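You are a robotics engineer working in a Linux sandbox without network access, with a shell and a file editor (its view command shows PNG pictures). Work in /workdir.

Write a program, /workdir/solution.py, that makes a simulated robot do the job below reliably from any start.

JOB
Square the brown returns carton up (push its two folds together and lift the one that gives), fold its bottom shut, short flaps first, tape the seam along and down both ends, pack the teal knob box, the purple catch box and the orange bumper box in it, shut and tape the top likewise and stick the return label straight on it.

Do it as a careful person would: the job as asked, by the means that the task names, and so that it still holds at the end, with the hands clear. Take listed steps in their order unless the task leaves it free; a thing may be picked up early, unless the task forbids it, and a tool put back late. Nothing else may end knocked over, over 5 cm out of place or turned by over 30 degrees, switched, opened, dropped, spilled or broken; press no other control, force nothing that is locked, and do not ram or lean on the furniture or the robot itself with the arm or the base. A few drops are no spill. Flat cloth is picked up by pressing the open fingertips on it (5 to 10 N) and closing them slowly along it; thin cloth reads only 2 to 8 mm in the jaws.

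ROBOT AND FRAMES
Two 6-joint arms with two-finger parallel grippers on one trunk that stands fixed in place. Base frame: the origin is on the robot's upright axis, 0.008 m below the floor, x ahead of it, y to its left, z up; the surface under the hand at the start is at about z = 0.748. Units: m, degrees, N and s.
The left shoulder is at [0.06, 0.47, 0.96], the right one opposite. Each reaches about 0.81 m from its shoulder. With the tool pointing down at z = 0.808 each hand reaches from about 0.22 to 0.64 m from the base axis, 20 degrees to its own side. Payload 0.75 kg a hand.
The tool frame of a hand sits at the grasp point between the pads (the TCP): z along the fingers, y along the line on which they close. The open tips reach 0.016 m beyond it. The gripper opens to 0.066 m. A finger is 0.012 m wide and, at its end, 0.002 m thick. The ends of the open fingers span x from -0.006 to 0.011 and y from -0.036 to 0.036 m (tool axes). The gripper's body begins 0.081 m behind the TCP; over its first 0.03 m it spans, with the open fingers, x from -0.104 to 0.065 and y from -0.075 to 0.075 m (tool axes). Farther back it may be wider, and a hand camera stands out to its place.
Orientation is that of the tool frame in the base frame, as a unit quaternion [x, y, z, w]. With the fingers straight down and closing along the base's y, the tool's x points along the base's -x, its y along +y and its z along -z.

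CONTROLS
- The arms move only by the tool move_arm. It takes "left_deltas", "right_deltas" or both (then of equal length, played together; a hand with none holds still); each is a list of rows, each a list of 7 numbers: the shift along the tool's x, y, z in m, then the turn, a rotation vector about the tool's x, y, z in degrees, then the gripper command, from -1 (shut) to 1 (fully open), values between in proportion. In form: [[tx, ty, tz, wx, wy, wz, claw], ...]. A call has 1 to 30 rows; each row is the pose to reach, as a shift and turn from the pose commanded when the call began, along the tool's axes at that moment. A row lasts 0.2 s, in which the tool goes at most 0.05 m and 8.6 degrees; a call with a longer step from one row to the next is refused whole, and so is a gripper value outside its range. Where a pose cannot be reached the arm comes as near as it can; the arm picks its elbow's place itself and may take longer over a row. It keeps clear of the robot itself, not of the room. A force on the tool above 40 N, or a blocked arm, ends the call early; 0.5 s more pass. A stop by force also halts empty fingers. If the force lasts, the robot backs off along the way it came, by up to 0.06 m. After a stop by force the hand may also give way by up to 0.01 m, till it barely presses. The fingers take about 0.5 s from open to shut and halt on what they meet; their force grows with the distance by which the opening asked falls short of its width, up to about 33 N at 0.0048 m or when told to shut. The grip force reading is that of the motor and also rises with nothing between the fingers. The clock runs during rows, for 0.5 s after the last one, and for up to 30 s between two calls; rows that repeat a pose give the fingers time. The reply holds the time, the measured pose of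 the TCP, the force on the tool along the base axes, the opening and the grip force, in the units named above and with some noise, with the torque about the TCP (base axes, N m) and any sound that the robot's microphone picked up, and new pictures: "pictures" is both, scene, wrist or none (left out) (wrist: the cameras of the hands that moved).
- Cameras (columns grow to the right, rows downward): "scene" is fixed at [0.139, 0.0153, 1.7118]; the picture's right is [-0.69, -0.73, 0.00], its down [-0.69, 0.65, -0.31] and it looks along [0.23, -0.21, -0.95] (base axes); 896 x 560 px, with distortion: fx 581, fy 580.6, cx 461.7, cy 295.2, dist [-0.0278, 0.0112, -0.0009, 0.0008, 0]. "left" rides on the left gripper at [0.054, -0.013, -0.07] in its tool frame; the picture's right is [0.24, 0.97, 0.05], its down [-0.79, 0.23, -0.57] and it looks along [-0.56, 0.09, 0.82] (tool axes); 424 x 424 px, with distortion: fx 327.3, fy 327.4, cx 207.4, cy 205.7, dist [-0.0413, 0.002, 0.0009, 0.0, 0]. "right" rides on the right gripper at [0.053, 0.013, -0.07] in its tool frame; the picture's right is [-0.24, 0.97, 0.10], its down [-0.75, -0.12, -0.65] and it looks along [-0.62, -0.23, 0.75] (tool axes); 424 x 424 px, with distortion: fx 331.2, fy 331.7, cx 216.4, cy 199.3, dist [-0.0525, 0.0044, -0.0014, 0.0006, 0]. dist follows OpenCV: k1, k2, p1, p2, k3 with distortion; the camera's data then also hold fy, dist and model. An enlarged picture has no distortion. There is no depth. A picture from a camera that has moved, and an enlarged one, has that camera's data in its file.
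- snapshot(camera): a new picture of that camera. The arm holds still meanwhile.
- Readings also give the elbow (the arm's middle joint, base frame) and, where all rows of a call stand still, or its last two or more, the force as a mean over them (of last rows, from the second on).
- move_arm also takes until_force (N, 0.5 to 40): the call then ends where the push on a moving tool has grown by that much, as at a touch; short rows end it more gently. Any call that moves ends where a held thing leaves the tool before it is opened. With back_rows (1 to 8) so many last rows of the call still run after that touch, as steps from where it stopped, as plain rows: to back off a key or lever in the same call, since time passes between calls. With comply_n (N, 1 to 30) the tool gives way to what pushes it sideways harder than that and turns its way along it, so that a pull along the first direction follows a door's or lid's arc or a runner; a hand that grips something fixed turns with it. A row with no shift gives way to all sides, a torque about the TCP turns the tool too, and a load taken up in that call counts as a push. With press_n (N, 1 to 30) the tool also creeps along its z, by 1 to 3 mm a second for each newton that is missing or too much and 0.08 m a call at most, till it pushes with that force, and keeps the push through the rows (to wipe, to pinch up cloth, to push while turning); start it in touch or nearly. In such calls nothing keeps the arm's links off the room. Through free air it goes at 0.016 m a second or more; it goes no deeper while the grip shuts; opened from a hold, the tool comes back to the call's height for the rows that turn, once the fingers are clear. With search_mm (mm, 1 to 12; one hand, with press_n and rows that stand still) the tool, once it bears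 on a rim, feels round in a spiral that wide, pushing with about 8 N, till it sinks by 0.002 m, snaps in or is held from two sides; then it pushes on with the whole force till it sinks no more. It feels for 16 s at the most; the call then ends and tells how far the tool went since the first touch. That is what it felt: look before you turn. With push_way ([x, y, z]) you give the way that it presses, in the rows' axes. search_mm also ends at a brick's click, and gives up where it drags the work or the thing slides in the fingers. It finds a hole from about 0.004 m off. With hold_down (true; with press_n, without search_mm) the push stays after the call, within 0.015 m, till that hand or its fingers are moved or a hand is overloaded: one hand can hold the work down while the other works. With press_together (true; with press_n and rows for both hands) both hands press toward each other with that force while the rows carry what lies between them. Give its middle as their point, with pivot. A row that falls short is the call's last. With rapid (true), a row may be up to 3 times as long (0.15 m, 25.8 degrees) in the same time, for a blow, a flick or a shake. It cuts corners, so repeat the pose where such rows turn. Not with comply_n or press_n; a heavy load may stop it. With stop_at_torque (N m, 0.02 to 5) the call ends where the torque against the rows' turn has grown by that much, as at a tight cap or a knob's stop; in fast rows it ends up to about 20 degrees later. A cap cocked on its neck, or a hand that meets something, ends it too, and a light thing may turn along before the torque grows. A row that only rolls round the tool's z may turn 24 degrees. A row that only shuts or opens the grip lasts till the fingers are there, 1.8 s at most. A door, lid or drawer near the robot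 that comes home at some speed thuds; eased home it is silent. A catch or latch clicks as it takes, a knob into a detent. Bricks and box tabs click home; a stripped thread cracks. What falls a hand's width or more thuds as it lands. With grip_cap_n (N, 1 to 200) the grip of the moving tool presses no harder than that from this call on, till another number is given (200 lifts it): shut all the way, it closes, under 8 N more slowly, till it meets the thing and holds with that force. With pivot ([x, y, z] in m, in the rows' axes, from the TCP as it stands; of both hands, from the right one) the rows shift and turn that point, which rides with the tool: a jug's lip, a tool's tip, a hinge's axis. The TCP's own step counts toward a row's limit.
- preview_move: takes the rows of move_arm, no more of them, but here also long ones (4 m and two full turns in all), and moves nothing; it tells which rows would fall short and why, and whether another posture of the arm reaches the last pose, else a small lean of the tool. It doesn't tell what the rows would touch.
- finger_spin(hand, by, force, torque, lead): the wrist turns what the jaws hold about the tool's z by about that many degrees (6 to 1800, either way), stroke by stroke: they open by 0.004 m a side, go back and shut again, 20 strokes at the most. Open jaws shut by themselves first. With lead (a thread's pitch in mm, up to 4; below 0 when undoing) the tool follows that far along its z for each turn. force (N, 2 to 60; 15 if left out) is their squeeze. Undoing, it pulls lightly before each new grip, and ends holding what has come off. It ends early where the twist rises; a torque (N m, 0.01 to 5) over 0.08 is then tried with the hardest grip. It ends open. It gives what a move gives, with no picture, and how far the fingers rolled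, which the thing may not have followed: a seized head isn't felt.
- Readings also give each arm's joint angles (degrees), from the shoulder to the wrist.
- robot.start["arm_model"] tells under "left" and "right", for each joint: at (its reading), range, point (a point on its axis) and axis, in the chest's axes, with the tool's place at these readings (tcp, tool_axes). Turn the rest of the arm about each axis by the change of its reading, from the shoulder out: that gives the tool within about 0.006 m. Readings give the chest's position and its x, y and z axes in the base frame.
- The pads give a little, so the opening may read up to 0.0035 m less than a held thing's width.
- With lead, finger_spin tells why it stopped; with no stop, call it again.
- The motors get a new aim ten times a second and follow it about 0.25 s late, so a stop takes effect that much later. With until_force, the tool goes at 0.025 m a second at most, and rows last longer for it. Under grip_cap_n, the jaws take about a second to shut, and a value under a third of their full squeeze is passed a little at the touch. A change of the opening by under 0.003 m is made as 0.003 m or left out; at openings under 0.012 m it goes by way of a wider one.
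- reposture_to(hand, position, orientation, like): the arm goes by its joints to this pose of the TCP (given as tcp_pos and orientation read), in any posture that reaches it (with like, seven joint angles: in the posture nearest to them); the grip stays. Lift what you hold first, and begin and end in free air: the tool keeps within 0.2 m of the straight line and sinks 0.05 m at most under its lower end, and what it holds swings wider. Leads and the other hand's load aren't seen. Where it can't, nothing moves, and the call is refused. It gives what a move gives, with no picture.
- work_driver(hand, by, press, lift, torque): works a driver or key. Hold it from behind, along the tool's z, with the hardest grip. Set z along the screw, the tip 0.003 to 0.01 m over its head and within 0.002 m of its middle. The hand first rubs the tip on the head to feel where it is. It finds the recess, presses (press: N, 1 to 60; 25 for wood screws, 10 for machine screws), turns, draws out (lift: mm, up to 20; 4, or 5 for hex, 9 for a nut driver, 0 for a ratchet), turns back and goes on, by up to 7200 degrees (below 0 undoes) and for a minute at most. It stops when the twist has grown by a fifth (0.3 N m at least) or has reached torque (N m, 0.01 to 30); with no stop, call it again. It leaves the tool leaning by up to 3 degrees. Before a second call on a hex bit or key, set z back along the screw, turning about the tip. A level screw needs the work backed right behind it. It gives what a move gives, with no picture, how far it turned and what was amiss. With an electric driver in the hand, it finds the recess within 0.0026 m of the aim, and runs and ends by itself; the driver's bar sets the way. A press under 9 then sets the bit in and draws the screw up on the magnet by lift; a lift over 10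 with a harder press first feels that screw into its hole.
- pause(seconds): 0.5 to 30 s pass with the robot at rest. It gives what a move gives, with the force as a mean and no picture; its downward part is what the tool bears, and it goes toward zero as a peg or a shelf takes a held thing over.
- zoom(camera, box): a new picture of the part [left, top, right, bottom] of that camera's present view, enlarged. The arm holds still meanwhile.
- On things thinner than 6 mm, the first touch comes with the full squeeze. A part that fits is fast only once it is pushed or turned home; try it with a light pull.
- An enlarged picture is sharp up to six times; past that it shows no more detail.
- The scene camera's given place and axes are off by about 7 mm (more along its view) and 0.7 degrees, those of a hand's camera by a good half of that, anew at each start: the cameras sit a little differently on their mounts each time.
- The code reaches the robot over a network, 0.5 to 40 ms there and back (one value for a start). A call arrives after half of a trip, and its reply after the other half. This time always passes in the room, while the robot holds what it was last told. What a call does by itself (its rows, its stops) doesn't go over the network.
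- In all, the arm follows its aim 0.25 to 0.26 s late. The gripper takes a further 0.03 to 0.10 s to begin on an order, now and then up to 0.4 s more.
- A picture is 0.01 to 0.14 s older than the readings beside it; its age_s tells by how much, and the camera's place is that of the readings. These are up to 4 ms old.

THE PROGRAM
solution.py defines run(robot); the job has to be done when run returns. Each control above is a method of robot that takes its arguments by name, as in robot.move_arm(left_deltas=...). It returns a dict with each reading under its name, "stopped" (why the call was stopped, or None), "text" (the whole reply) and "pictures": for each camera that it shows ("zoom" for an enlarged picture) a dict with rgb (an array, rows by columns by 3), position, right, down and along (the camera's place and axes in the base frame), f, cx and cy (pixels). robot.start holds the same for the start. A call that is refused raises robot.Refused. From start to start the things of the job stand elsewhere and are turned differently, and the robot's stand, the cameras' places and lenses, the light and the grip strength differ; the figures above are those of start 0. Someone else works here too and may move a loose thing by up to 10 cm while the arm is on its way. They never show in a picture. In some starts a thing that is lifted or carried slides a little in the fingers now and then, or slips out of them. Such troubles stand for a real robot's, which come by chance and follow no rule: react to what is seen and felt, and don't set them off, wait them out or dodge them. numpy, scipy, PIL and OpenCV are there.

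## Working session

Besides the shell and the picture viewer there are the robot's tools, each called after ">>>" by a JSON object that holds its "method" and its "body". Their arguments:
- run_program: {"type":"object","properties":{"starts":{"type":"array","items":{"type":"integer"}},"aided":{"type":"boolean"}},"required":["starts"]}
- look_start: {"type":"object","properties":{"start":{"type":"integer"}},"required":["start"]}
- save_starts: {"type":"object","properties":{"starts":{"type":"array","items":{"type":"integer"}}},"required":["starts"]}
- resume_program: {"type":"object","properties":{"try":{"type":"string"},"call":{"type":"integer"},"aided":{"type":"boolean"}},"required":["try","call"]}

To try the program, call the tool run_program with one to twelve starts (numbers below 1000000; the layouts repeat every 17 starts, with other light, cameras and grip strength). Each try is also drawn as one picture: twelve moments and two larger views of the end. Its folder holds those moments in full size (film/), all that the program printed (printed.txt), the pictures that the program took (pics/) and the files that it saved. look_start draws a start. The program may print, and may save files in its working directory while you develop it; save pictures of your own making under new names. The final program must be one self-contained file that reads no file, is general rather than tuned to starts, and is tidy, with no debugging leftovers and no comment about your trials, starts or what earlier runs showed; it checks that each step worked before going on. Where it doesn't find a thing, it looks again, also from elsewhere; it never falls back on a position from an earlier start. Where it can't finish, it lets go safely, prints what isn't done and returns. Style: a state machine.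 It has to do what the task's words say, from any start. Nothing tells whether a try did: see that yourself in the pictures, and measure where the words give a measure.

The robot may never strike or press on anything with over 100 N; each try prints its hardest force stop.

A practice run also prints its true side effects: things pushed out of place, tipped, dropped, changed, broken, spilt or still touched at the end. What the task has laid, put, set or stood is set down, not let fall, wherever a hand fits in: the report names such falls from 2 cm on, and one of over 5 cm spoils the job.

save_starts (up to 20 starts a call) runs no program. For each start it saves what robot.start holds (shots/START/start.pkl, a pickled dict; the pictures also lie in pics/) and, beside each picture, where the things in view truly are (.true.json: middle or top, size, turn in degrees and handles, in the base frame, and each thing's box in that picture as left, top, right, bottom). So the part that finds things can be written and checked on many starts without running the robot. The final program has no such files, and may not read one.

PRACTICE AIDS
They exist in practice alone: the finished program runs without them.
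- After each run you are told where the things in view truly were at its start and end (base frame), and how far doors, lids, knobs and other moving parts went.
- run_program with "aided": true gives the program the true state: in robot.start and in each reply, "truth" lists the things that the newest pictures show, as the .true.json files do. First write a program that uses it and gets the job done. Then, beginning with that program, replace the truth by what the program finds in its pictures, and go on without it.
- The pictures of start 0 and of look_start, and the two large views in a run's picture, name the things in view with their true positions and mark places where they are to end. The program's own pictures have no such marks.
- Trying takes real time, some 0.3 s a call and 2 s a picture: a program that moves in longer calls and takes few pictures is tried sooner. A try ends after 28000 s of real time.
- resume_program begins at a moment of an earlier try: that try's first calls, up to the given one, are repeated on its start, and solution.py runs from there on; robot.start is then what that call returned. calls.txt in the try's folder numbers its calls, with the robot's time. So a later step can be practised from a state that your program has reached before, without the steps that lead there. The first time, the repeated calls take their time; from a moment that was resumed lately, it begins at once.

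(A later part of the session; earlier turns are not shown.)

```bash
cd /workdir && cat G L; for s in 0 8 10 13 14 7; do echo "== $s"; grep -E "STATE|FAIL|PRINT" runs/080_start$s/log.txt | sed 's/==== STATE //' | cut -c1-170 | tr '\n' ' ' ; echo; done
```

```text
#!/bin/bash
# G start from to : log lines by call number (last run of that start, or NNN_startK)
R=$(ls -d runs/*_start$1 runs/$1 2>/dev/null | tail -1); awk -F'[][ ]' -v a=$2 -v b=$3 '$2>=a && $2<=b' $R/log.txt | grep -v "PRINT" | sed 's/==== STATE/==/; s/Setback//; s/; the commanded pose.*//; s/\([^0-9]\)0\./\1./g; s/, / /g' | cut -c1-${W:-190}
#!/bin/bash
# L [from-state] [start] : logs of the last run
N=$(ls runs | tail -1 | cut -d_ -f1); for R in runs/${N}_start${2:-*}; do echo "## $R"; sed -n "/${1:-.}/,\$p" $R/log.txt | cut -c1-${W:-210}; done
== 0
[0 0] SURVEY [28 44] MAKE_ROOM [28 44] OPEN_UP [48 90] SQUARE [65 132] SET_IN_PLACE [80 176] SET_IN_PLACE [94 216] SET_IN_PLACE [94 216] FOLD_SHORT [139 292] FOLD_LONG [171 346] TAKE_GUN [178 361] TAPE [207 433] FAIL tape_seam<tape Setback('the tape has not taken') [208 433] PRINT Setback in TAPE: the tape has not taken [208 433] RECOVER [217 444] TAPE [237 489] RETURN_GUN [244 503] TURN_OVER [269 550] SET_IN_PLACE [283 577] SET_IN_PLACE [283 577] PACK [305 621] PACK [317 646] PACK [322 652] FAIL _answer<call<call<anchor<go<pick_box<pack_box<pack Refused('it found no way there; nothing moved') [323 652] PRINT Setback in PACK: it found no way there; nothing moved [323 652] RECOVER [327 655] FAIL _answer<call<call<anchor<free_hands<recover Refused('it found no way there; nothing moved') [328 655] PRINT Setback in RECOVER: it found no way there; nothing moved [328 655] RECOVER [332 658] FAIL _answer<call<call<anchor<free_hands<recover Refused('it found no way there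; nothing moved') [333 658] PRINT Setback in RECOVER: it found no way there; nothing moved [333 658] RECOVER [337 662] FAIL _answer<call<call<anchor<free_hands<recover Refused('it found no way there; nothing moved') [338 662] PRINT Setback in RECOVER: it found no way there; nothing moved [338 662] RECOVER [342 664] FAIL _answer<call<call<anchor<free_hands<recover Refused('it found no way there; nothing moved') [343 664] PRINT Setback in RECOVER: it found no way there; nothing moved [343 664] RECOVER [347 668] FAIL _answer<call<call<anchor<free_hands<recover Refused('it found no way there; nothing moved') [348 668] PRINT Setback in RECOVER: it found no way there; nothing moved [348 668] RECOVER [352 671] FAIL _answer<call<call<anchor<free_hands<recover Refused('it found no way there; nothing moved') [353 671] PRINT Setback in RECOVER: it found no way there; nothing moved [353 671] RECOVER [357 674] FAIL _answer<call<call<anchor<free_hands<recover Refused('it found no way there; nothing moved') [358 674] PRINT Setback in RECOVER: it found no way there; nothing moved [358 674] RECOVER [362 677] FAIL _answer<call<call<anchor<free_hands<recover Refused('it found no way there; nothing moved') [363 677] PRINT Setback in RECOVER: it found no way there; nothing moved [363 677] RECOVER [367 680] FAIL _answer<call<call<anchor<free_hands<recover Refused('it found no way there; nothing moved') [368 680] PRINT Setback in RECOVER: it found no way there; nothing moved [368 680] DONE 
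== 8
[0 0] SURVEY [28 44] MAKE_ROOM [56 120] OPEN_UP [72 139] SQUARE [89 182] SET_IN_PLACE [104 226] SET_IN_PLACE [104 226] FOLD_SHORT [149 305] FOLD_LONG [176 345] TAKE_GUN [183 364] TAPE [219 451] RETURN_GUN [225 464] TURN_OVER [250 508] SET_IN_PLACE [264 536] SET_IN_PLACE [264 536] PACK [289 592] PACK [314 653] PACK [332 695] FAIL check_hold<lift<pick_box<pack_box<pack Setback('the orange bumper box is not in the fingers') [333 695] PRINT Setback in PACK: the orange bumper box is not in the fingers [333 695] RECOVER [344 710] SET_IN_PLACE [344 710] PACK [353 730] FAIL travel<approach<pick_box<pack_box<pack Setback("a place is beyond the right arm's reach") [354 730] PRINT Setback in PACK: a place is beyond the right arm's reach [354 730] RECOVER [364 740] SET_IN_PLACE [364 740] PACK [389 798] FOLD_SHORT [433 870] FOLD_LONG [460 910] FAIL fold_long Setback('a long flap has sprung back') [461 910] PRINT Setback in FOLD_LONG: a long flap has sprung back [461 910] RECOVER [471 919] SET_IN_PLACE [471 919] FOLD_SHORT [475 923] FOLD_LONG [491 947] TAKE_GUN [498 964] TAPE [534 1050] RETURN_GUN [540 1062] TAKE_LABEL [549 1086] STICK_LABEL [561 1098] FAIL look<approach<stick_label<stick_label Setback('the carton was not found') [562 1098] PRINT Setback in STICK_LABEL: the carton was not found [562 1098] RECOVER [569 1105] FAIL find_carton<recover Setback('the carton was not found') [570 1105] PRINT Setback in RECOVER: the carton was not found [570 1105] RECOVER [577 1111] FAIL find_carton<recover Setback('the carton was not found') [578 1111] PRINT Setback in RECOVER: the carton was not found [578 1111] RECOVER [585 1117] FAIL find_carton<recover Setback('the carton was not found') [586 1117] PRINT Setback in RECOVER: the carton was not found [586 1117] RECOVER [594 1124] FAIL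 find_carton<recover Setback('the carton was not found') [595 1124] PRINT Setback in RECOVER: the carton was not found [595 1124] RECOVER [599 1129] WITHDRAW [622 1157] DONE 
== 10
[0 0] SURVEY [28 47] MAKE_ROOM [46 108] OPEN_UP [64 131] SQUARE [81 173] SET_IN_PLACE [96 216] SET_IN_PLACE [110 244] SET_IN_PLACE [110 244] FOLD_SHORT [155 323] FOLD_LONG [183 371] FAIL fold_long Setback('a long flap has sprung back') [184 371] PRINT Setback in FOLD_LONG: a long flap has sprung back [184 371] RECOVER [194 381] SET_IN_PLACE [194 381] FOLD_SHORT [198 385] FOLD_LONG [214 414] TAKE_GUN [221 432] TAPE [233 458] FAIL tape_seam<tape Setback('the tape has not taken') [234 458] PRINT Setback in TAPE: the tape has not taken [234 458] RECOVER [243 468] TAPE [255 488] FAIL tape_seam<tape Setback('the tape has not taken') [256 488] PRINT Setback in TAPE: the tape has not taken [256 488] RECOVER [265 497] TAPE [300 569] FAIL tape_seam<tape Setback('the tape has not taken') [301 569] PRINT Setback in TAPE: the tape has not taken [301 569] RECOVER [306 574] FAIL go<free_hands<recover Setback('the move was stopped: stopped in row 5 (left hand): the force on the tool passed its limit at 40 N (the readings are from af [307 574] PRINT Setback in RECOVER: the move was stopped: stopped in row 5 (left hand): the force on the tool passed its limit at 40 N (the readings are from after the st [307 574] RECOVER [316 585] FAIL find_carton<recover Setback('the carton was not found') [317 585] PRINT Setback in RECOVER: the carton was not found [317 585] RECOVER [322 591] WITHDRAW [327 609] DONE 
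== 13
[0 0] SURVEY [28 44] MAKE_ROOM [46 106] OPEN_UP [64 128] SQUARE [81 170] SET_IN_PLACE [96 210] SET_IN_PLACE [110 239] SET_IN_PLACE [110 239] FOLD_SHORT [155 316] FAIL fold_short Setback('a short flap has sprung back') [156 316] PRINT Setback in FOLD_SHORT: a short flap has sprung back [156 316] RECOVER [166 326] SET_IN_PLACE [166 326] FOLD_SHORT [180 353] FOLD_LONG [208 399] TAKE_GUN [215 416] TAPE [252 504] RETURN_GUN [259 519] TURN_OVER [276 544] FAIL look<approach<turn_over<turn_over Setback('the carton was not found') [277 544] PRINT Setback in TURN_OVER: the carton was not found [277 544] RECOVER [287 553] FAIL find_carton<recover Setback('the carton was not found') [288 553] PRINT Setback in RECOVER: the carton was not found [288 553] RECOVER [298 562] FAIL find_carton<recover Setback('the carton was not found') [299 562] PRINT Setback in RECOVER: the carton was not found [299 562] RECOVER [309 570] FAIL find_carton<recover Setback('the carton was not found') [310 570] PRINT Setback in RECOVER: the carton was not found [310 570] RECOVER [320 579] FAIL find_carton<recover Setback('the carton was not found') [321 579] PRINT Setback in RECOVER: the carton was not found [321 579] RECOVER [327 586] WITHDRAW [328 590] DONE 
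== 14
[0 0] SURVEY [28 44] MAKE_ROOM [44 98] OPEN_UP [62 118] FAIL pop_open<open_up Setback('the carton has not opened') [63 118] PRINT Setback in OPEN_UP: the carton has not opened [63 118] RECOVER [74 129] MAKE_ROOM [79 146] OPEN_UP [93 164] SQUARE [110 206] SET_IN_PLACE [125 250] SET_IN_PLACE [125 250] FOLD_SHORT [166 325] FAIL grip<crease_flap<fold_short Setback('a move fell short') [167 325] PRINT Setback in FOLD_SHORT: a move fell short [167 325] RECOVER [178 338] SET_IN_PLACE [178 338] FOLD_SHORT [192 364] FOLD_LONG [219 403] TAKE_GUN [226 418] TAPE [257 491] FAIL tape_seam<tape Setback('the tape has not taken') [258 491] PRINT Setback in TAPE: the tape has not taken [258 491] RECOVER [267 503] TAPE [287 547] RETURN_GUN [294 563] TURN_OVER [320 612] SET_IN_PLACE [334 637] SET_IN_PLACE [334 637] PACK [359 690] PACK [384 744] PACK [409 796] FOLD_SHORT [453 868] FOLD_LONG [480 907] FAIL fold_long Setback('a long flap has sprung back') [481 907] PRINT Setback in FOLD_LONG: a long flap has sprung back [481 907] RECOVER [491 917] SET_IN_PLACE [491 917] FOLD_SHORT [495 920] FOLD_LONG [511 944] TAKE_GUN [518 960] TAPE [555 1047] RETURN_GUN [562 1062] TAKE_LABEL [571 1084] STICK_LABEL [582 1102] RUB_LABEL [582 1102] WITHDRAW [584 1109] DONE 
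== 7
[0 0] SURVEY [28 45] MAKE_ROOM [55 121] OPEN_UP [69 139] SQUARE [86 182] SET_IN_PLACE [97 213] FAIL grip<carry_by_flap<set_in_place Setback('a move fell short') [98 213] PRINT Setback in SET_IN_PLACE: a move fell short [98 213] RECOVER [108 222] SET_IN_PLACE [122 255] SET_IN_PLACE [122 255] FOLD_SHORT [167 333] FAIL fold_short Setback('a short flap has sprung back') [168 333] PRINT Setback in FOLD_SHORT: a short flap has sprung back [168 333] RECOVER [178 343] SET_IN_PLACE [178 343] FOLD_SHORT [192 370] FOLD_LONG [220 417] TAKE_GUN [227 435] TAPE [264 524] RETURN_GUN [275 545] TURN_OVER [308 598] SET_IN_PLACE [322 624] SET_IN_PLACE [322 624] PACK [347 681] PACK [380 753] PACK [405 811] FOLD_SHORT [449 885] FOLD_LONG [477 932] TAKE_GUN [484 949] TAPE [522 1039] FAIL go<tape_seam<tape Setback('the move was stopped: stopped in row 12 (left hand): the force on the tool passed its limit at 40 N (the readings are from afte [523 1039] PRINT Setback in TAPE: the move was stopped: stopped in row 12 (left hand): the force on the tool passed its limit at 40 N (the readings are from after the sto [523 1039] RECOVER [529 1046] FAIL travel<watch<find_carton<recover Setback('the move was stopped: stopped in row 4 (left hand): the force on the tool passed its limit at 40 N (the readings [530 1046] PRINT Setback in RECOVER: the move was stopped: stopped in row 4 (left hand): the force on the tool passed its limit at 40 N (the readings are from after the s [530 1046] RECOVER [536 1053] FAIL travel<watch<find_carton<recover Setback('the move was stopped: stopped in row 4 (left hand): the force on the tool passed its limit at 40 N (the readings [537 1053] PRINT Setback in RECOVER: the move was stopped: stopped in row 4 (left hand): the force on the tool passed its limit at 40 N (the readings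 are from after the s [537 1053] RECOVER [545 1062] FAIL find_carton<recover Setback('the carton was not found') [546 1062] PRINT Setback in RECOVER: the carton was not found [546 1062] RECOVER [553 1068] FAIL find_carton<recover Setback('the carton was not found') [554 1068] PRINT Setback in RECOVER: the carton was not found [554 1068] RECOVER [558 1073] WITHDRAW [564 1092] DONE 
```

```bash
cd /workdir && cat src/p9_tape.py src/p9b_label.py
```

```text
# ---------------------------------------------------------------- taping

GUN_WEIGHT = 4.4
GUN_GRIP = vec(-0.044, -0.017, -0.014)  # where the fingertips take the handle
GUN_HANG = GUN_GRIP - (0.003, 0, 0)  # where they hold it once it hangs
GUN_CREEP = 0.007  # how far it has slid on in them by the time it is laid down
GUN_BALLS = np.array([(x, -0.017, 0, 0.02) for x in (-0.135, -0.1, -0.065, -0.03)]
                     + [(*(GUN_ROLL + 0.028 * heading(way)), 0.032) for way in range(0, 360, 72)]
                     + [(0.11, -0.033, 0, 0.022)] + [(*(GUN_ROLLER + z * Z), 0.015) for z in (-0.016, 0.016)])
WALL = END_FACE + ROLLER_RADIUS
TAPE_DOWN = 0.055
HANDIEST_SPOT = vec(0.345, -0.165, -33)  # x, y and yaw of the carton that suit both arms' reach best

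# Lifted by its handle, the gun swings in the fingers until the handle meets the hand's camera.
GUN_IN_HAND = aim(0, 51).T
HELD_GUN = Cargo(GUN, 2 * GUN_HANDLE.half[1], GUN_WEIGHT, np.c_[(GUN_BALLS[:, :3] - GUN_HANG) @ GUN_IN_HAND.T, GUN_BALLS[:, 3]],
                 -GUN_IN_HAND @ GUN_HANG, GUN_IN_HAND @ (GUN_ROLLER - GUN_HANG), GUN_IN_HAND[:, 2])

# A stroke of the roller has stations (along, up, lean) on the way in, on the carton and on the
# way out, the force with which it bears (along, up) and the rips that are heard if the tape takes.
Stroke = namedtuple("Stroke", "way_in run way_out force rips")
UP_FAR_END = Stroke([(WALL + 0.035, -0.03, 0), (WALL + 0.02, -TAPE_DOWN, 0)],
                    [(WALL - 0.012, -TAPE_DOWN, 0), (WALL - 0.012, 0.006, 3)], [(WALL - 0.005, 0.032, 6)], (-6, 0), 2)
FAR_SEAM = Stroke([(0.1, 0.032, 8)], [(0.1, ROLLER_RADIUS, 8), (0.025, ROLLER_RADIUS, 8)], [(0.025, 0.03, 8)], (0, -8), 2)
NEAR_SEAM = Stroke([(0.025, 0.03, 40)], [(0.03, ROLLER_RADIUS, 40), (-0.105, ROLLER_RADIUS, 52)],
                   [(-0.112, 0.022, 56)], (0, -7), 5)
DOWN_NEAR_END = Stroke([(-WALL - 0.012, 0.015, 56), (-WALL - 0.012, -0.01, 58)], [(-WALL, -0.01, 58), (-WALL, -TAPE_DOWN - 0.005, 58)],
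                       [(-WALL - 0.02, -TAPE_DOWN, 56), (-WALL - 0.02, 0.02, 48), (-WALL, 0.06, 35)], (7.5, 0), 1)
FIRST_HALF, SECOND_HALF = (UP_FAR_END, FAR_SEAM), (NEAR_SEAM, DOWN_NEAR_END)


def roller_at(carton, along, up, lean):
    """The hand's waypoint with the roller's axis at a place on the carton and the gun leaning back."""
    nose = sin(lean) * carton.along - cos(lean) * Z
    axes = np.column_stack([nose, np.cross(nose, carton.across), -carton.across]) @ GUN_IN_HAND.T
    return Waypoint(carton.top(along, 0, up) - axes @ HELD_GUN.nose, axes, SHUT, bend=1 if lean < 25 else -1)


def roller_path(carton, strokes):
    return [roller_at(carton, *station) for stroke in strokes for station in stroke.way_in + stroke.run + stroke.way_out]


def flap_hold_path(carton, flatter):
    """The open left fingertips come down on both long flaps and press them shut."""
    axes = aim(carton.yaw - 12, 45 - flatter)
    return [Waypoint(carton.top(-0.07, 0, up), axes, claw, -press * Z) for up, claw, press in
            ((0.1, OPEN, 0), (0.045, OPEN, 0), (0.025, 0.6, 5), (0.004, 0.5, 13))]


def side_hold_path(carton, flatter):
    """The back of a left finger presses on the carton's top beside the seam; its tip would pierce the board."""
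    down = Waypoint(carton.top(-0.02, 0.052, 0.003), aim(carton.yaw - 52 + flatter, 27, -90), SHUT, -13 * Z - 2.5 * carton.along)
    return [moved(down, 0.06 * Z + 0.02 * carton.across), moved(down, 0.01 * Z), down]


def best_left_hold(mover, carton, make):
    return easiest((make(carton, flatter) for flatter in (0, 5, 10)), lambda path: mover.ease(LEFT, path, (FLAT, CARTON)))


def work_spot(bench, posture):
    """The standing carton at a place where the hands can fold and tape it."""
    mover = bench.mover

    def ease(carton):
        holds = [best_left_hold(mover, carton, make)[1] for make in (flap_hold_path, side_hold_path)]
        folds = [best_fold(mover, carton, side)[1] for side in (FAR_END, LEFT_SIDE)]
        mover.arms[RIGHT].cargo = HELD_GUN
        strips = [mover.ease(RIGHT, roller_path(carton, half), (CARTON, *BOXES)) for half in (FIRST_HALF, SECOND_HALF)]
        mover.arms[RIGHT].cargo = EMPTY
        return min(holds + folds + strips)

    return nearest_stand(bench, HANDIEST_SPOT, posture, lambda place: [bearing(RIGHT, place) - 80],
                         lambda carton: [carton.footprint], ease)


def gun_path(mover, params):
    """From above the gun's handle down to the grip on it."""
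    origin, axes = pose_of(params)
    grips = [Waypoint(origin + axes @ GUN_GRIP + GUN_HALF_THICKNESS * Z, aim(params[2] + twist, pitch), 0.5)
             for twist in (0, 6, -6) for pitch in (55, 62, 70, 78)]
    return easiest(([moved(grip, 0.1 * Z), moved(grip, 0.04 * Z), grip] for grip in grips),
                   lambda path: mover.ease(RIGHT, path, (GUN, TABLE, CARTON)))[0]


def grip_gun(bench):
    mover = bench.mover
    mover.go(0.07, 2, **bench.approach(GUN, lambda: {RIGHT: gun_path(mover, bench.things[GUN].params)}))
    mover.grip(RIGHT, SHUT, 4, grip_cap_n=200)


def lay_gun(bench, params):
    mover = bench.mover
    mover.arms[RIGHT].cargo = EMPTY
    path = gun_path(mover, slid(params, -GUN_CREEP * heading(params[2])))
    mover.arms[RIGHT].cargo = HELD_GUN
    lowering = [moved(path[-1], up * Z)._replace(claw=SHUT) for up in (0.06, 0.01, 0)]
    mover.travel(right=lowering)
    mover.go(0.07, 2, right=lowering)
    mover.arms[RIGHT].cargo, bench.things[GUN].params = EMPTY, params
    bench.note(GUN)
    mover.grip(RIGHT, path[-1].claw)
    mover.go(right=path[::-1])


def roll(bench, stroke):
    """Runs the roller through a stroke; returns how often the tape was heard coming off."""
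    mover, carton = bench.mover, bench.things[CARTON]
    force = stroke.force[0] * carton.along + stroke.force[1] * Z
    way_in, run, way_out = ([roller_at(carton, *station) for station in part] for part in stroke[:3])
    mover.sounds.clear()
    mover.go(0.06, 0, right=way_in + run[:1])
    off = mover.bear(RIGHT, force, 3 if force[2] else 0)
    TRACE(mover, bench, True, carton.top())
    mover.go(0.015, 1, right=[moved(run[1], off)._replace(force=force)])
    TRACE(mover, bench, True, carton.top())
    mover.check_hold(RIGHT)
    mover.go(0.06, 0, right=[moved(waypoint, off) for waypoint in way_out])
    return mover.sounds.count("rip")


def tape_seam(bench, strokes):
    """Makes the strokes while the left hand holds the carton; each one that takes is struck off their list."""
    mover = bench.mover
    mover.travel(right=roller_path(bench.things[CARTON], strokes[:1]))
    hold_path = flap_hold_path if strokes[0] in FIRST_HALF else side_hold_path
    hold = bench.approach(CARTON, lambda: {LEFT: best_left_hold(mover, bench.things[CARTON], hold_path)[0]})[LEFT]
    mover.go(0.05, 2, left=hold)
    require(mover.error(LEFT)[2] < 0.008, "the long flaps do not go down")
    bench.note(CARTON, bench.things[CARTON].with_flaps(LONG_FLAPS, 90))
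    bench.glance(CARTON, [])
    carton = bench.things[CARTON]
    for stroke in strokes.copy():
        if stroke is NEAR_SEAM and hold_path is flap_hold_path:
            lifted, hold = moved(hold[-1], 0.04 * Z), best_left_hold(mover, carton, side_hold_path)[0]
            mover.go(0.08, left=[lifted, *hold])
            mover.change_wrist(RIGHT, roller_path(carton, SECOND_HALF))
        rips = roll(bench, stroke)
        LOG("rips", rips)
        if stroke is FAR_SEAM:
            bench.note(CARTON, Carton(carton.posture, carton.params, taped=rips > 0))
        require(rips >= stroke.rips, "the tape has not taken")
        strokes.pop(0)
    mover.go(0.08, left=hold[::-1])
# ---------------------------------------------------------------- the label

LABEL_GRIP = vec(-0.046, 0.026, 0)  # from its middle: the corner that overhangs the feeder


def label_pick_path(params):
    origin, axes = pose_of(params)
    grip = Waypoint(origin + axes @ LABEL_GRIP + LABEL_HEIGHT * Z, aim(params[2] - 50, 25, 90), -0.2)
    back = -0.03 * heading(params[2] - 50)
    return [moved(grip, 1.5 * back + 0.08 * Z), moved(grip, back), grip]


def take_label(bench):
    mover = bench.mover
    mover.go(0.05, 2, **bench.approach(LABEL, lambda: {LEFT: label_pick_path(bench.things[LABEL].params)}))
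    mover.grip(LEFT, SHUT, 3, grip_cap_n=200)
    mover.shift(0.035, left=0.1 * Z - 0.025 * heading(bench.things[LABEL].params[2]))
    mover.arms[LEFT].cargo = Cargo(LABEL, 0, 0, np.array([(-0.02, -0.02, 0.05, 0.06)]))
    TRACE(mover, bench, True, mover.arms[LEFT].pose[0])


def stick_label(bench):
    mover = bench.mover

    def plan():
        carton = bench.things[CARTON]
        low = Waypoint(carton.top(-0.046, 0.051, 0.022), aim(carton.yaw - 50, 0, 90), SHUT)
        press = Waypoint(carton.top(0.04, 0.025), aim(carton.yaw + 110, 50), -0.5, -6 * Z)
        return {LEFT: [moved(low, 0.1 * Z), low], RIGHT: [moved(press, 0.1 * Z - 0.1 * carton.across), moved(press, 0.03 * Z), press]}

    paths = bench.approach(CARTON, plan)
    carton = bench.things[CARTON]
    for hand in HANDS:
        mover.go(0.05, 2, **{hand: paths[hand]})
        TRACE(mover, bench, True, carton.top())
    mover.grip(LEFT, -0.5)
    mover.arms[LEFT].cargo = EMPTY
    mover.shift(0.04, left=-0.04 * heading(carton.yaw - 50))
    mover.shift(left=0.08 * Z + 0.08 * carton.across, right=0.03 * Z)
    TRACE(mover, bench, True, carton.top())
```

View /workdir/runs/080_start14/film.png

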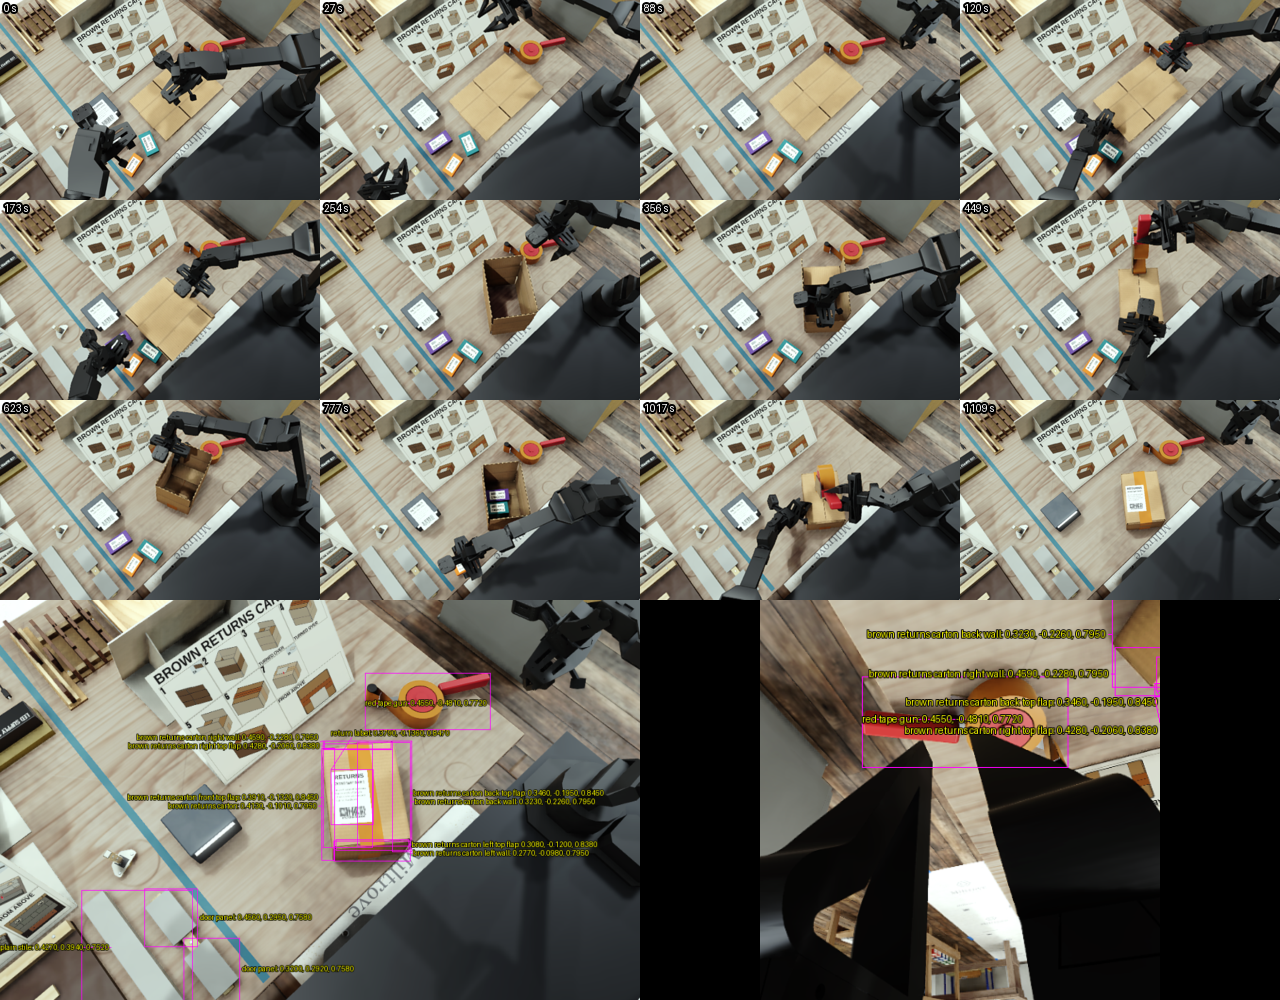

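```bash
cd /workdir && for s in 0 8 10 13 14 7; do echo "== $s"; grep -E "ROL|rips|STATE TAPE" runs/080_start$s/log.txt | sed 's/==== STATE //; s/ | \[\([^]]*\)\] y\([^ ]*\) t\([^ ]*\)/ C[\1]y\2/; s/ | .*\[\(0[^]]*\)\] y\([^ ]*\) .*/ [\1] \2/; s/, /,/g; s/\([^0-9]\)0\./\1./g; s/^\[\([0-9]*\) [0-9]*\]/\1/; s/ [A-Z][A-Z]=[-0-9]*//g; s/\.0\b//g' | awk '/rips/{print " rips",$3; next} /TAPE/{print; next} {printf "%s%s", (n++%2?" // ":""), $0}' | sed 's/ T / /g; s/ ROL//g; s/lean/l/g' | cut -c1-230; done
```

```text
== 0
178 TAPE
187 [-4,2,0] [-6,1,3] [123,6,-50] d [20,8,1] l5 t92 w23.1 [.314,-.221,.874] -33 // 189 [-4,2,-1] [-18,17,4] [65,10,16] d [-5,4,2] l-4 t91 w21.6 [.314,-.221,.874] -33 rips 4
193 [-4,2,-1] [-2,-2,-2] [91,0,12] d [-6,4,2] l6 t90 w21.6 [.314,-.221,.874] -33 // 195 [-4,2,-1] [-1,-3,-2] [21,-1,12] d [-5,4,2] l7 t90 w21.6 [.314,-.221,.874] -33 rips 4
203 [-4,2,-5] [0,-2,2] [23,5,12] d [-3,4,1] l38 t92 w21.6 [.31,-.22,.874] -34 // 206 [-4,2,-5] [-5,1,1] [-120,1,6] d [-1,0,2] l49 t92 w21.6 [.31,-.22,.874] -34 rips 2
217 TAPE
226 [-3,0,-5] [-2,2,-3] [25,6,12] d [-2,5,3] l40 t90 w21.6 [.309,-.221,.874] -34 // 229 [-3,0,-5] [-6,3,-3] [-121,4,6] d [0,3,4] l50 t92 w21.6 [.309,-.221,.874] -34 rips 8
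233 [-3,0,-5] [11,-11,3] [-127,-7,-21] d [-21,3,-19] l52 t91 w23.7 [.309,-.221,.874] -34 // 235 [-3,0,-5] [11,-10,5] [-129,-8,-70] d [-23,1,-21] l52 t91 w23.9 [.309,-.221,.874] -34 rips 2
== 8
183 TAPE
192 [2,4,1] [-7,2,-3] [127,-2,-59] d [24,4,-1] l5 t90 w23.4 [.327,-.235,.876] -32 // 194 [2,3,1] [-10,8,2] [117,3,8] d [27,2,-1] l7 t91 w23.4 [.327,-.235,.876] -32 rips 3
198 [2,3,1] [1,2,-2] [100,5,12] d [-1,4,2] l8 t91 w21.8 [.327,-.236,.876] -32 // 200 [2,3,1] [0,-2,-2] [29,-3,11] d [1,2,2] l9 t90 w21.8 [.327,-.236,.876] -32 rips 4
208 [-3,1,-4] [0,0,-2] [28,4,10] d [-1,3,1] l39 t91 w21.8 [.326,-.237,.876] -32 // 211 [-3,1,-4] [0,1,-2] [-106,2,11] d [2,1,4] l51 t91 w21.8 [.326,-.237,.876] -32 rips 7
215 [-3,1,-4] [9,-9,3] [-125,-9,-20] d [-15,0,-17] l52 t91 w23.2 [.326,-.237,.876] -32 // 217 [-3,1,-4] [10,-9,5] [-125,-7,-69] d [-17,1,-20] l52 t91 w23.5 [.326,-.237,.876] -32 rips 2
498 TAPE
507 [-4,2,1] [-7,3,-1] [125,4,-56] d [23,7,-1] l6 t91 w23.5 [.405,-.107,.801] -36 // 509 [-4,2,1] [-10,10,1] [116,7,8] d [26,6,0] l8 t90 w23.7 [.405,-.107,.801] -36 rips 5
513 [-4,2,1] [0,2,-1] [101,5,12] d [1,4,1] l9 t91 w21.8 [.405,-.107,.801] -36 // 515 [-4,2,1] [0,-3,-1] [30,0,12] d [0,5,2] l9 t90 w21.8 [.405,-.107,.801] -36 rips 4
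523 [-2,2,-3] [-1,0,-3] [30,2,11] d [1,3,2] l40 t90 w21.8 [.405,-.107,.801] -36 // 526 [-2,2,-3] [1,1,-2] [-105,0,12] d [2,-2,4] l52 t90 w21.8 [.405,-.107,.801] -36 rips 7
530 [-2,2,-3] [9,-9,5] [-126,-7,-16] d [-16,0,-16] l53 t92 w23.2 [.405,-.107,.801] -36 // 532 [-2,2,-3] [10,-9,6] [-124,-7,-66] d [-18,-1,-19] l53 t92 w23.7 [.405,-.107,.801] -36 rips 4
== 10
221 TAPE
230 [-2,2,2] [-6,2,-2] [125,-3,-59] d [22,1,-3] l3 t90 w22.8 [.37,-.25,.877] -35 // 232 [-5,0,3] [-8,8,-2] [120,0,3] d [26,1,-3] l5 t90 w22.5 [.367,-.249,.878] -35 rips 1
243 TAPE
252 [-6,-2,2] [-6,2,-4] [128,-7,-61] d [25,-1,-3] l3 t91 w22.3 [.365,-.245,.876] -35 // 254 [-9,-3,3] [-7,8,-3] [122,2,1] d [28,3,-4] l4 t91 w22.3 [.361,-.244,.877] -36 rips 1
265 TAPE
274 [-4,1,2] [-5,2,-3] [130,-2,-61] d [26,3,-4] l2 t92 w22.3 [.36,-.242,.876] -36 // 276 [-6,-1,3] [-8,9,-4] [126,2,-2] d [33,3,-5] l6 t92 w22.5 [.357,-.241,.877] -36 rips 3
283 [-2,2,2] [2,-10,-13] [130,-10,-47] d [18,3,-2] l12 t91 w21.9 [.364,-.243,.875] -36 // 285 [-11,-3,3] [21,-33,-6] [129,-10,-39] d [47,10,-3] l21 t90 w23.5 [.35,-.238,.878] -37 rips 2
296 [-5,2,-4] [5,-7,-8] [134,-22,-27] d [99,-16,2] l41 t93 w22.1 [.308,-.182,.873] -35 // 299 [-14,-2,-4] [2,1,0] [27,-4,12] d [128,-7,30] l64 t84 w25.1 [.297,-.183,.873] -37 rips 3
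== 13
215 TAPE
225 [-1,2,1] [-5,0,-4] [127,-2,-60] d [20,4,-2] l6 t90 w22.8 [.36,-.206,.865] -36 // 227 [-1,2,1] [-8,8,3] [118,5,9] d [24,3,-2] l8 t90 w23.1 [.36,-.206,.865] -36 rips 3
231 [0,3,1] [-2,2,0] [99,3,12] d [1,3,0] l9 t91 w21.8 [.361,-.205,.864] -36 // 233 [0,3,1] [2,-4,0] [35,2,12] d [2,4,0] l11 t91 w21.8 [.361,-.205,.864] -36 rips 4
241 [-3,0,-4] [-1,0,-3] [38,4,12] d [10,4,3] l41 t91 w21.8 [.354,-.204,.864] -36 // 244 [-3,0,-4] [2,0,-2] [-98,5,11] d [8,4,3] l52 t91 w21.8 [.354,-.204,.864] -36 rips 7
248 [-3,0,-4] [-5,-4,2] [-125,-8,-10] d [4,-2,0] l57 t93 w21.8 [.355,-.204,.864] -36 // 250 [-2,0,-4] [-6,-3,6] [-125,-8,-54] d [4,-3,1] l58 t93 w21.8 [.356,-.204,.864] -36 rips 3
== 14
226 TAPE
236 [-5,0,0] [-7,4,3] [125,8,-47] d [27,8,4] l6 t92 w24.1 [.313,-.197,.869] -39 // 238 [-5,0,0] [-16,17,4] [67,10,20] d [-3,4,6] l-4 t91 w21.7 [.313,-.197,.869] -39 rips 2
243 [-5,0,0] [-3,-2,0] [93,-1,11] d [-3,4,5] l7 t90 w21.7 [.313,-.197,.869] -39 // 245 [-5,0,0] [0,-5,0] [24,-1,12] d [-5,3,6] l8 t90 w21.7 [.313,-.197,.869] -39 rips 5
253 [-6,-1,-4] [-1,-1,2] [27,7,11] d [3,6,0] l38 t90 w21.7 [.307,-.195,.869] -40 // 256 [-6,-1,-4] [0,1,4] [-106,3,13] d [5,1,2] l50 t91 w21.7 [.307,-.195,.869] -40 rips 1
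267 TAPE
276 [-1,1,-4] [0,1,-1] [34,4,12] d [6,2,2] l40 t90 w21.7 [.307,-.195,.869] -40 // 279 [-1,1,-4] [0,1,-3] [-102,4,11] d [5,3,3] l52 t90 w21.7 [.307,-.195,.869] -40 rips 8
283 [-1,1,-4] [15,-13,3] [-129,-16,-32] d [-27,-6,-31] l48 t92 w25.2 [.307,-.195,.869] -40 // 285 [-1,1,-4] [16,-12,3] [-129,-17,-82] d [-29,-9,-32] l48 t92 w25.5 [.307,-.195,.869] -40 rips 1
518 TAPE
528 [-5,0,1] [-10,6,-4] [126,-5,-59] d [32,0,-2] l7 t88 w24.4 [.412,-.102,.795] -35 // 530 [-5,0,1] [-11,12,0] [116,1,8] d [32,0,-1] l8 t88 w24.4 [.412,-.102,.795] -35 rips 3
534 [-4,1,1] [0,0,-1] [100,0,11] d [0,0,0] l9 t91 w22 [.412,-.102,.795] -35 // 536 [-4,1,1] [1,-3,-1] [31,-5,12] d [1,-1,1] l9 t90 w22 [.412,-.102,.795] -35 rips 5
544 [-2,1,-4] [-1,0,-2] [33,0,12] d [5,0,3] l41 t90 w22 [.412,-.102,.795] -36 // 547 [-2,1,-4] [0,0,-3] [-103,-2,12] d [5,-1,5] l53 t90 w22 [.412,-.102,.795] -36 rips 7
551 [-2,1,-4] [16,-12,3] [-129,-24,-34] d [-29,-16,-34] l48 t92 w25.2 [.412,-.102,.795] -36 // 553 [-2,1,-4] [18,-12,5] [-130,-32,-83] d [-33,-24,-37] l47 t92 w25.8 [.412,-.102,.795] -36 rips 1
== 7
227 TAPE
237 [-3,1,1] [-7,5,-4] [125,3,-60] d [27,7,-3] l6 t90 w23.5 [.375,-.212,.863] -39 // 239 [-4,1,1] [-9,12,2] [116,8,8] d [28,6,-1] l8 t91 w23.7 [.375,-.212,.863] -39 rips 2
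243 [-2,1,0] [-1,0,0] [102,5,11] d [3,6,0] l9 t92 w21.8 [.375,-.212,.863] -39 // 245 [-2,1,0] [1,-4,-1] [36,0,12] d [3,5,1] l10 t90 w21.8 [.375,-.212,.863] -39 rips 5
253 [-4,0,-4] [-1,-1,-2] [35,6,11] d [7,7,2] l40 t91 w21.8 [.369,-.212,.863] -40 // 256 [-4,0,-4] [1,1,-3] [-99,5,12] d [10,5,6] l52 t91 w21.9 [.369,-.212,.863] -40 rips 9
260 [-4,-1,-4] [-8,-4,4] [-127,-11,-9] d [4,-3,-1] l56 t96 w22.6 [.369,-.212,.863] -39 // 262 [-4,-1,-4] [-7,-3,6] [-130,-12,-57] d [0,-5,-3] l56 t96 w22.9 [.37,-.212,.863] -39 rips 3
484 TAPE
494 [-4,1,2] [-9,7,-1] [125,-1,-56] d [29,2,-2] l7 t89 w24.1 [.472,-.11,.789] -40 // 496 [-4,1,2] [-10,13,0] [117,2,7] d [31,1,-1] l8 t88 w24.3 [.472,-.11,.789] -40 rips 4
500 [-4,1,2] [-2,1,-1] [100,2,11] d [2,2,0] l9 t91 w21.8 [.472,-.11,.789] -40 // 502 [-4,1,2] [1,-4,-2] [31,-2,11] d [0,2,1] l9 t90 w21.8 [.472,-.11,.789] -40 rips 4
511 [-1,1,-3] [-2,3,-1] [31,-1,12] d [5,-2,4] l41 t90 w21.9 [.471,-.11,.789] -40 // 514 [-1,1,-3] [2,-1,-3] [-99,-3,11] d [7,-3,8] l53 t90 w22.1 [.471,-.11,.789] -40 rips 7
518 [-1,1,-3] [15,-12,12] [-95,-16,12] d [-1,-9,-5] l61 t90 w22.4 [.472,-.11,.789] -40 // 520 [-1,1,-3] [29,-16,12] [-62,-14,11] d [11,-8,29] l77 t85 w24 [.472,-.11,.789] -40 rips 1
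```

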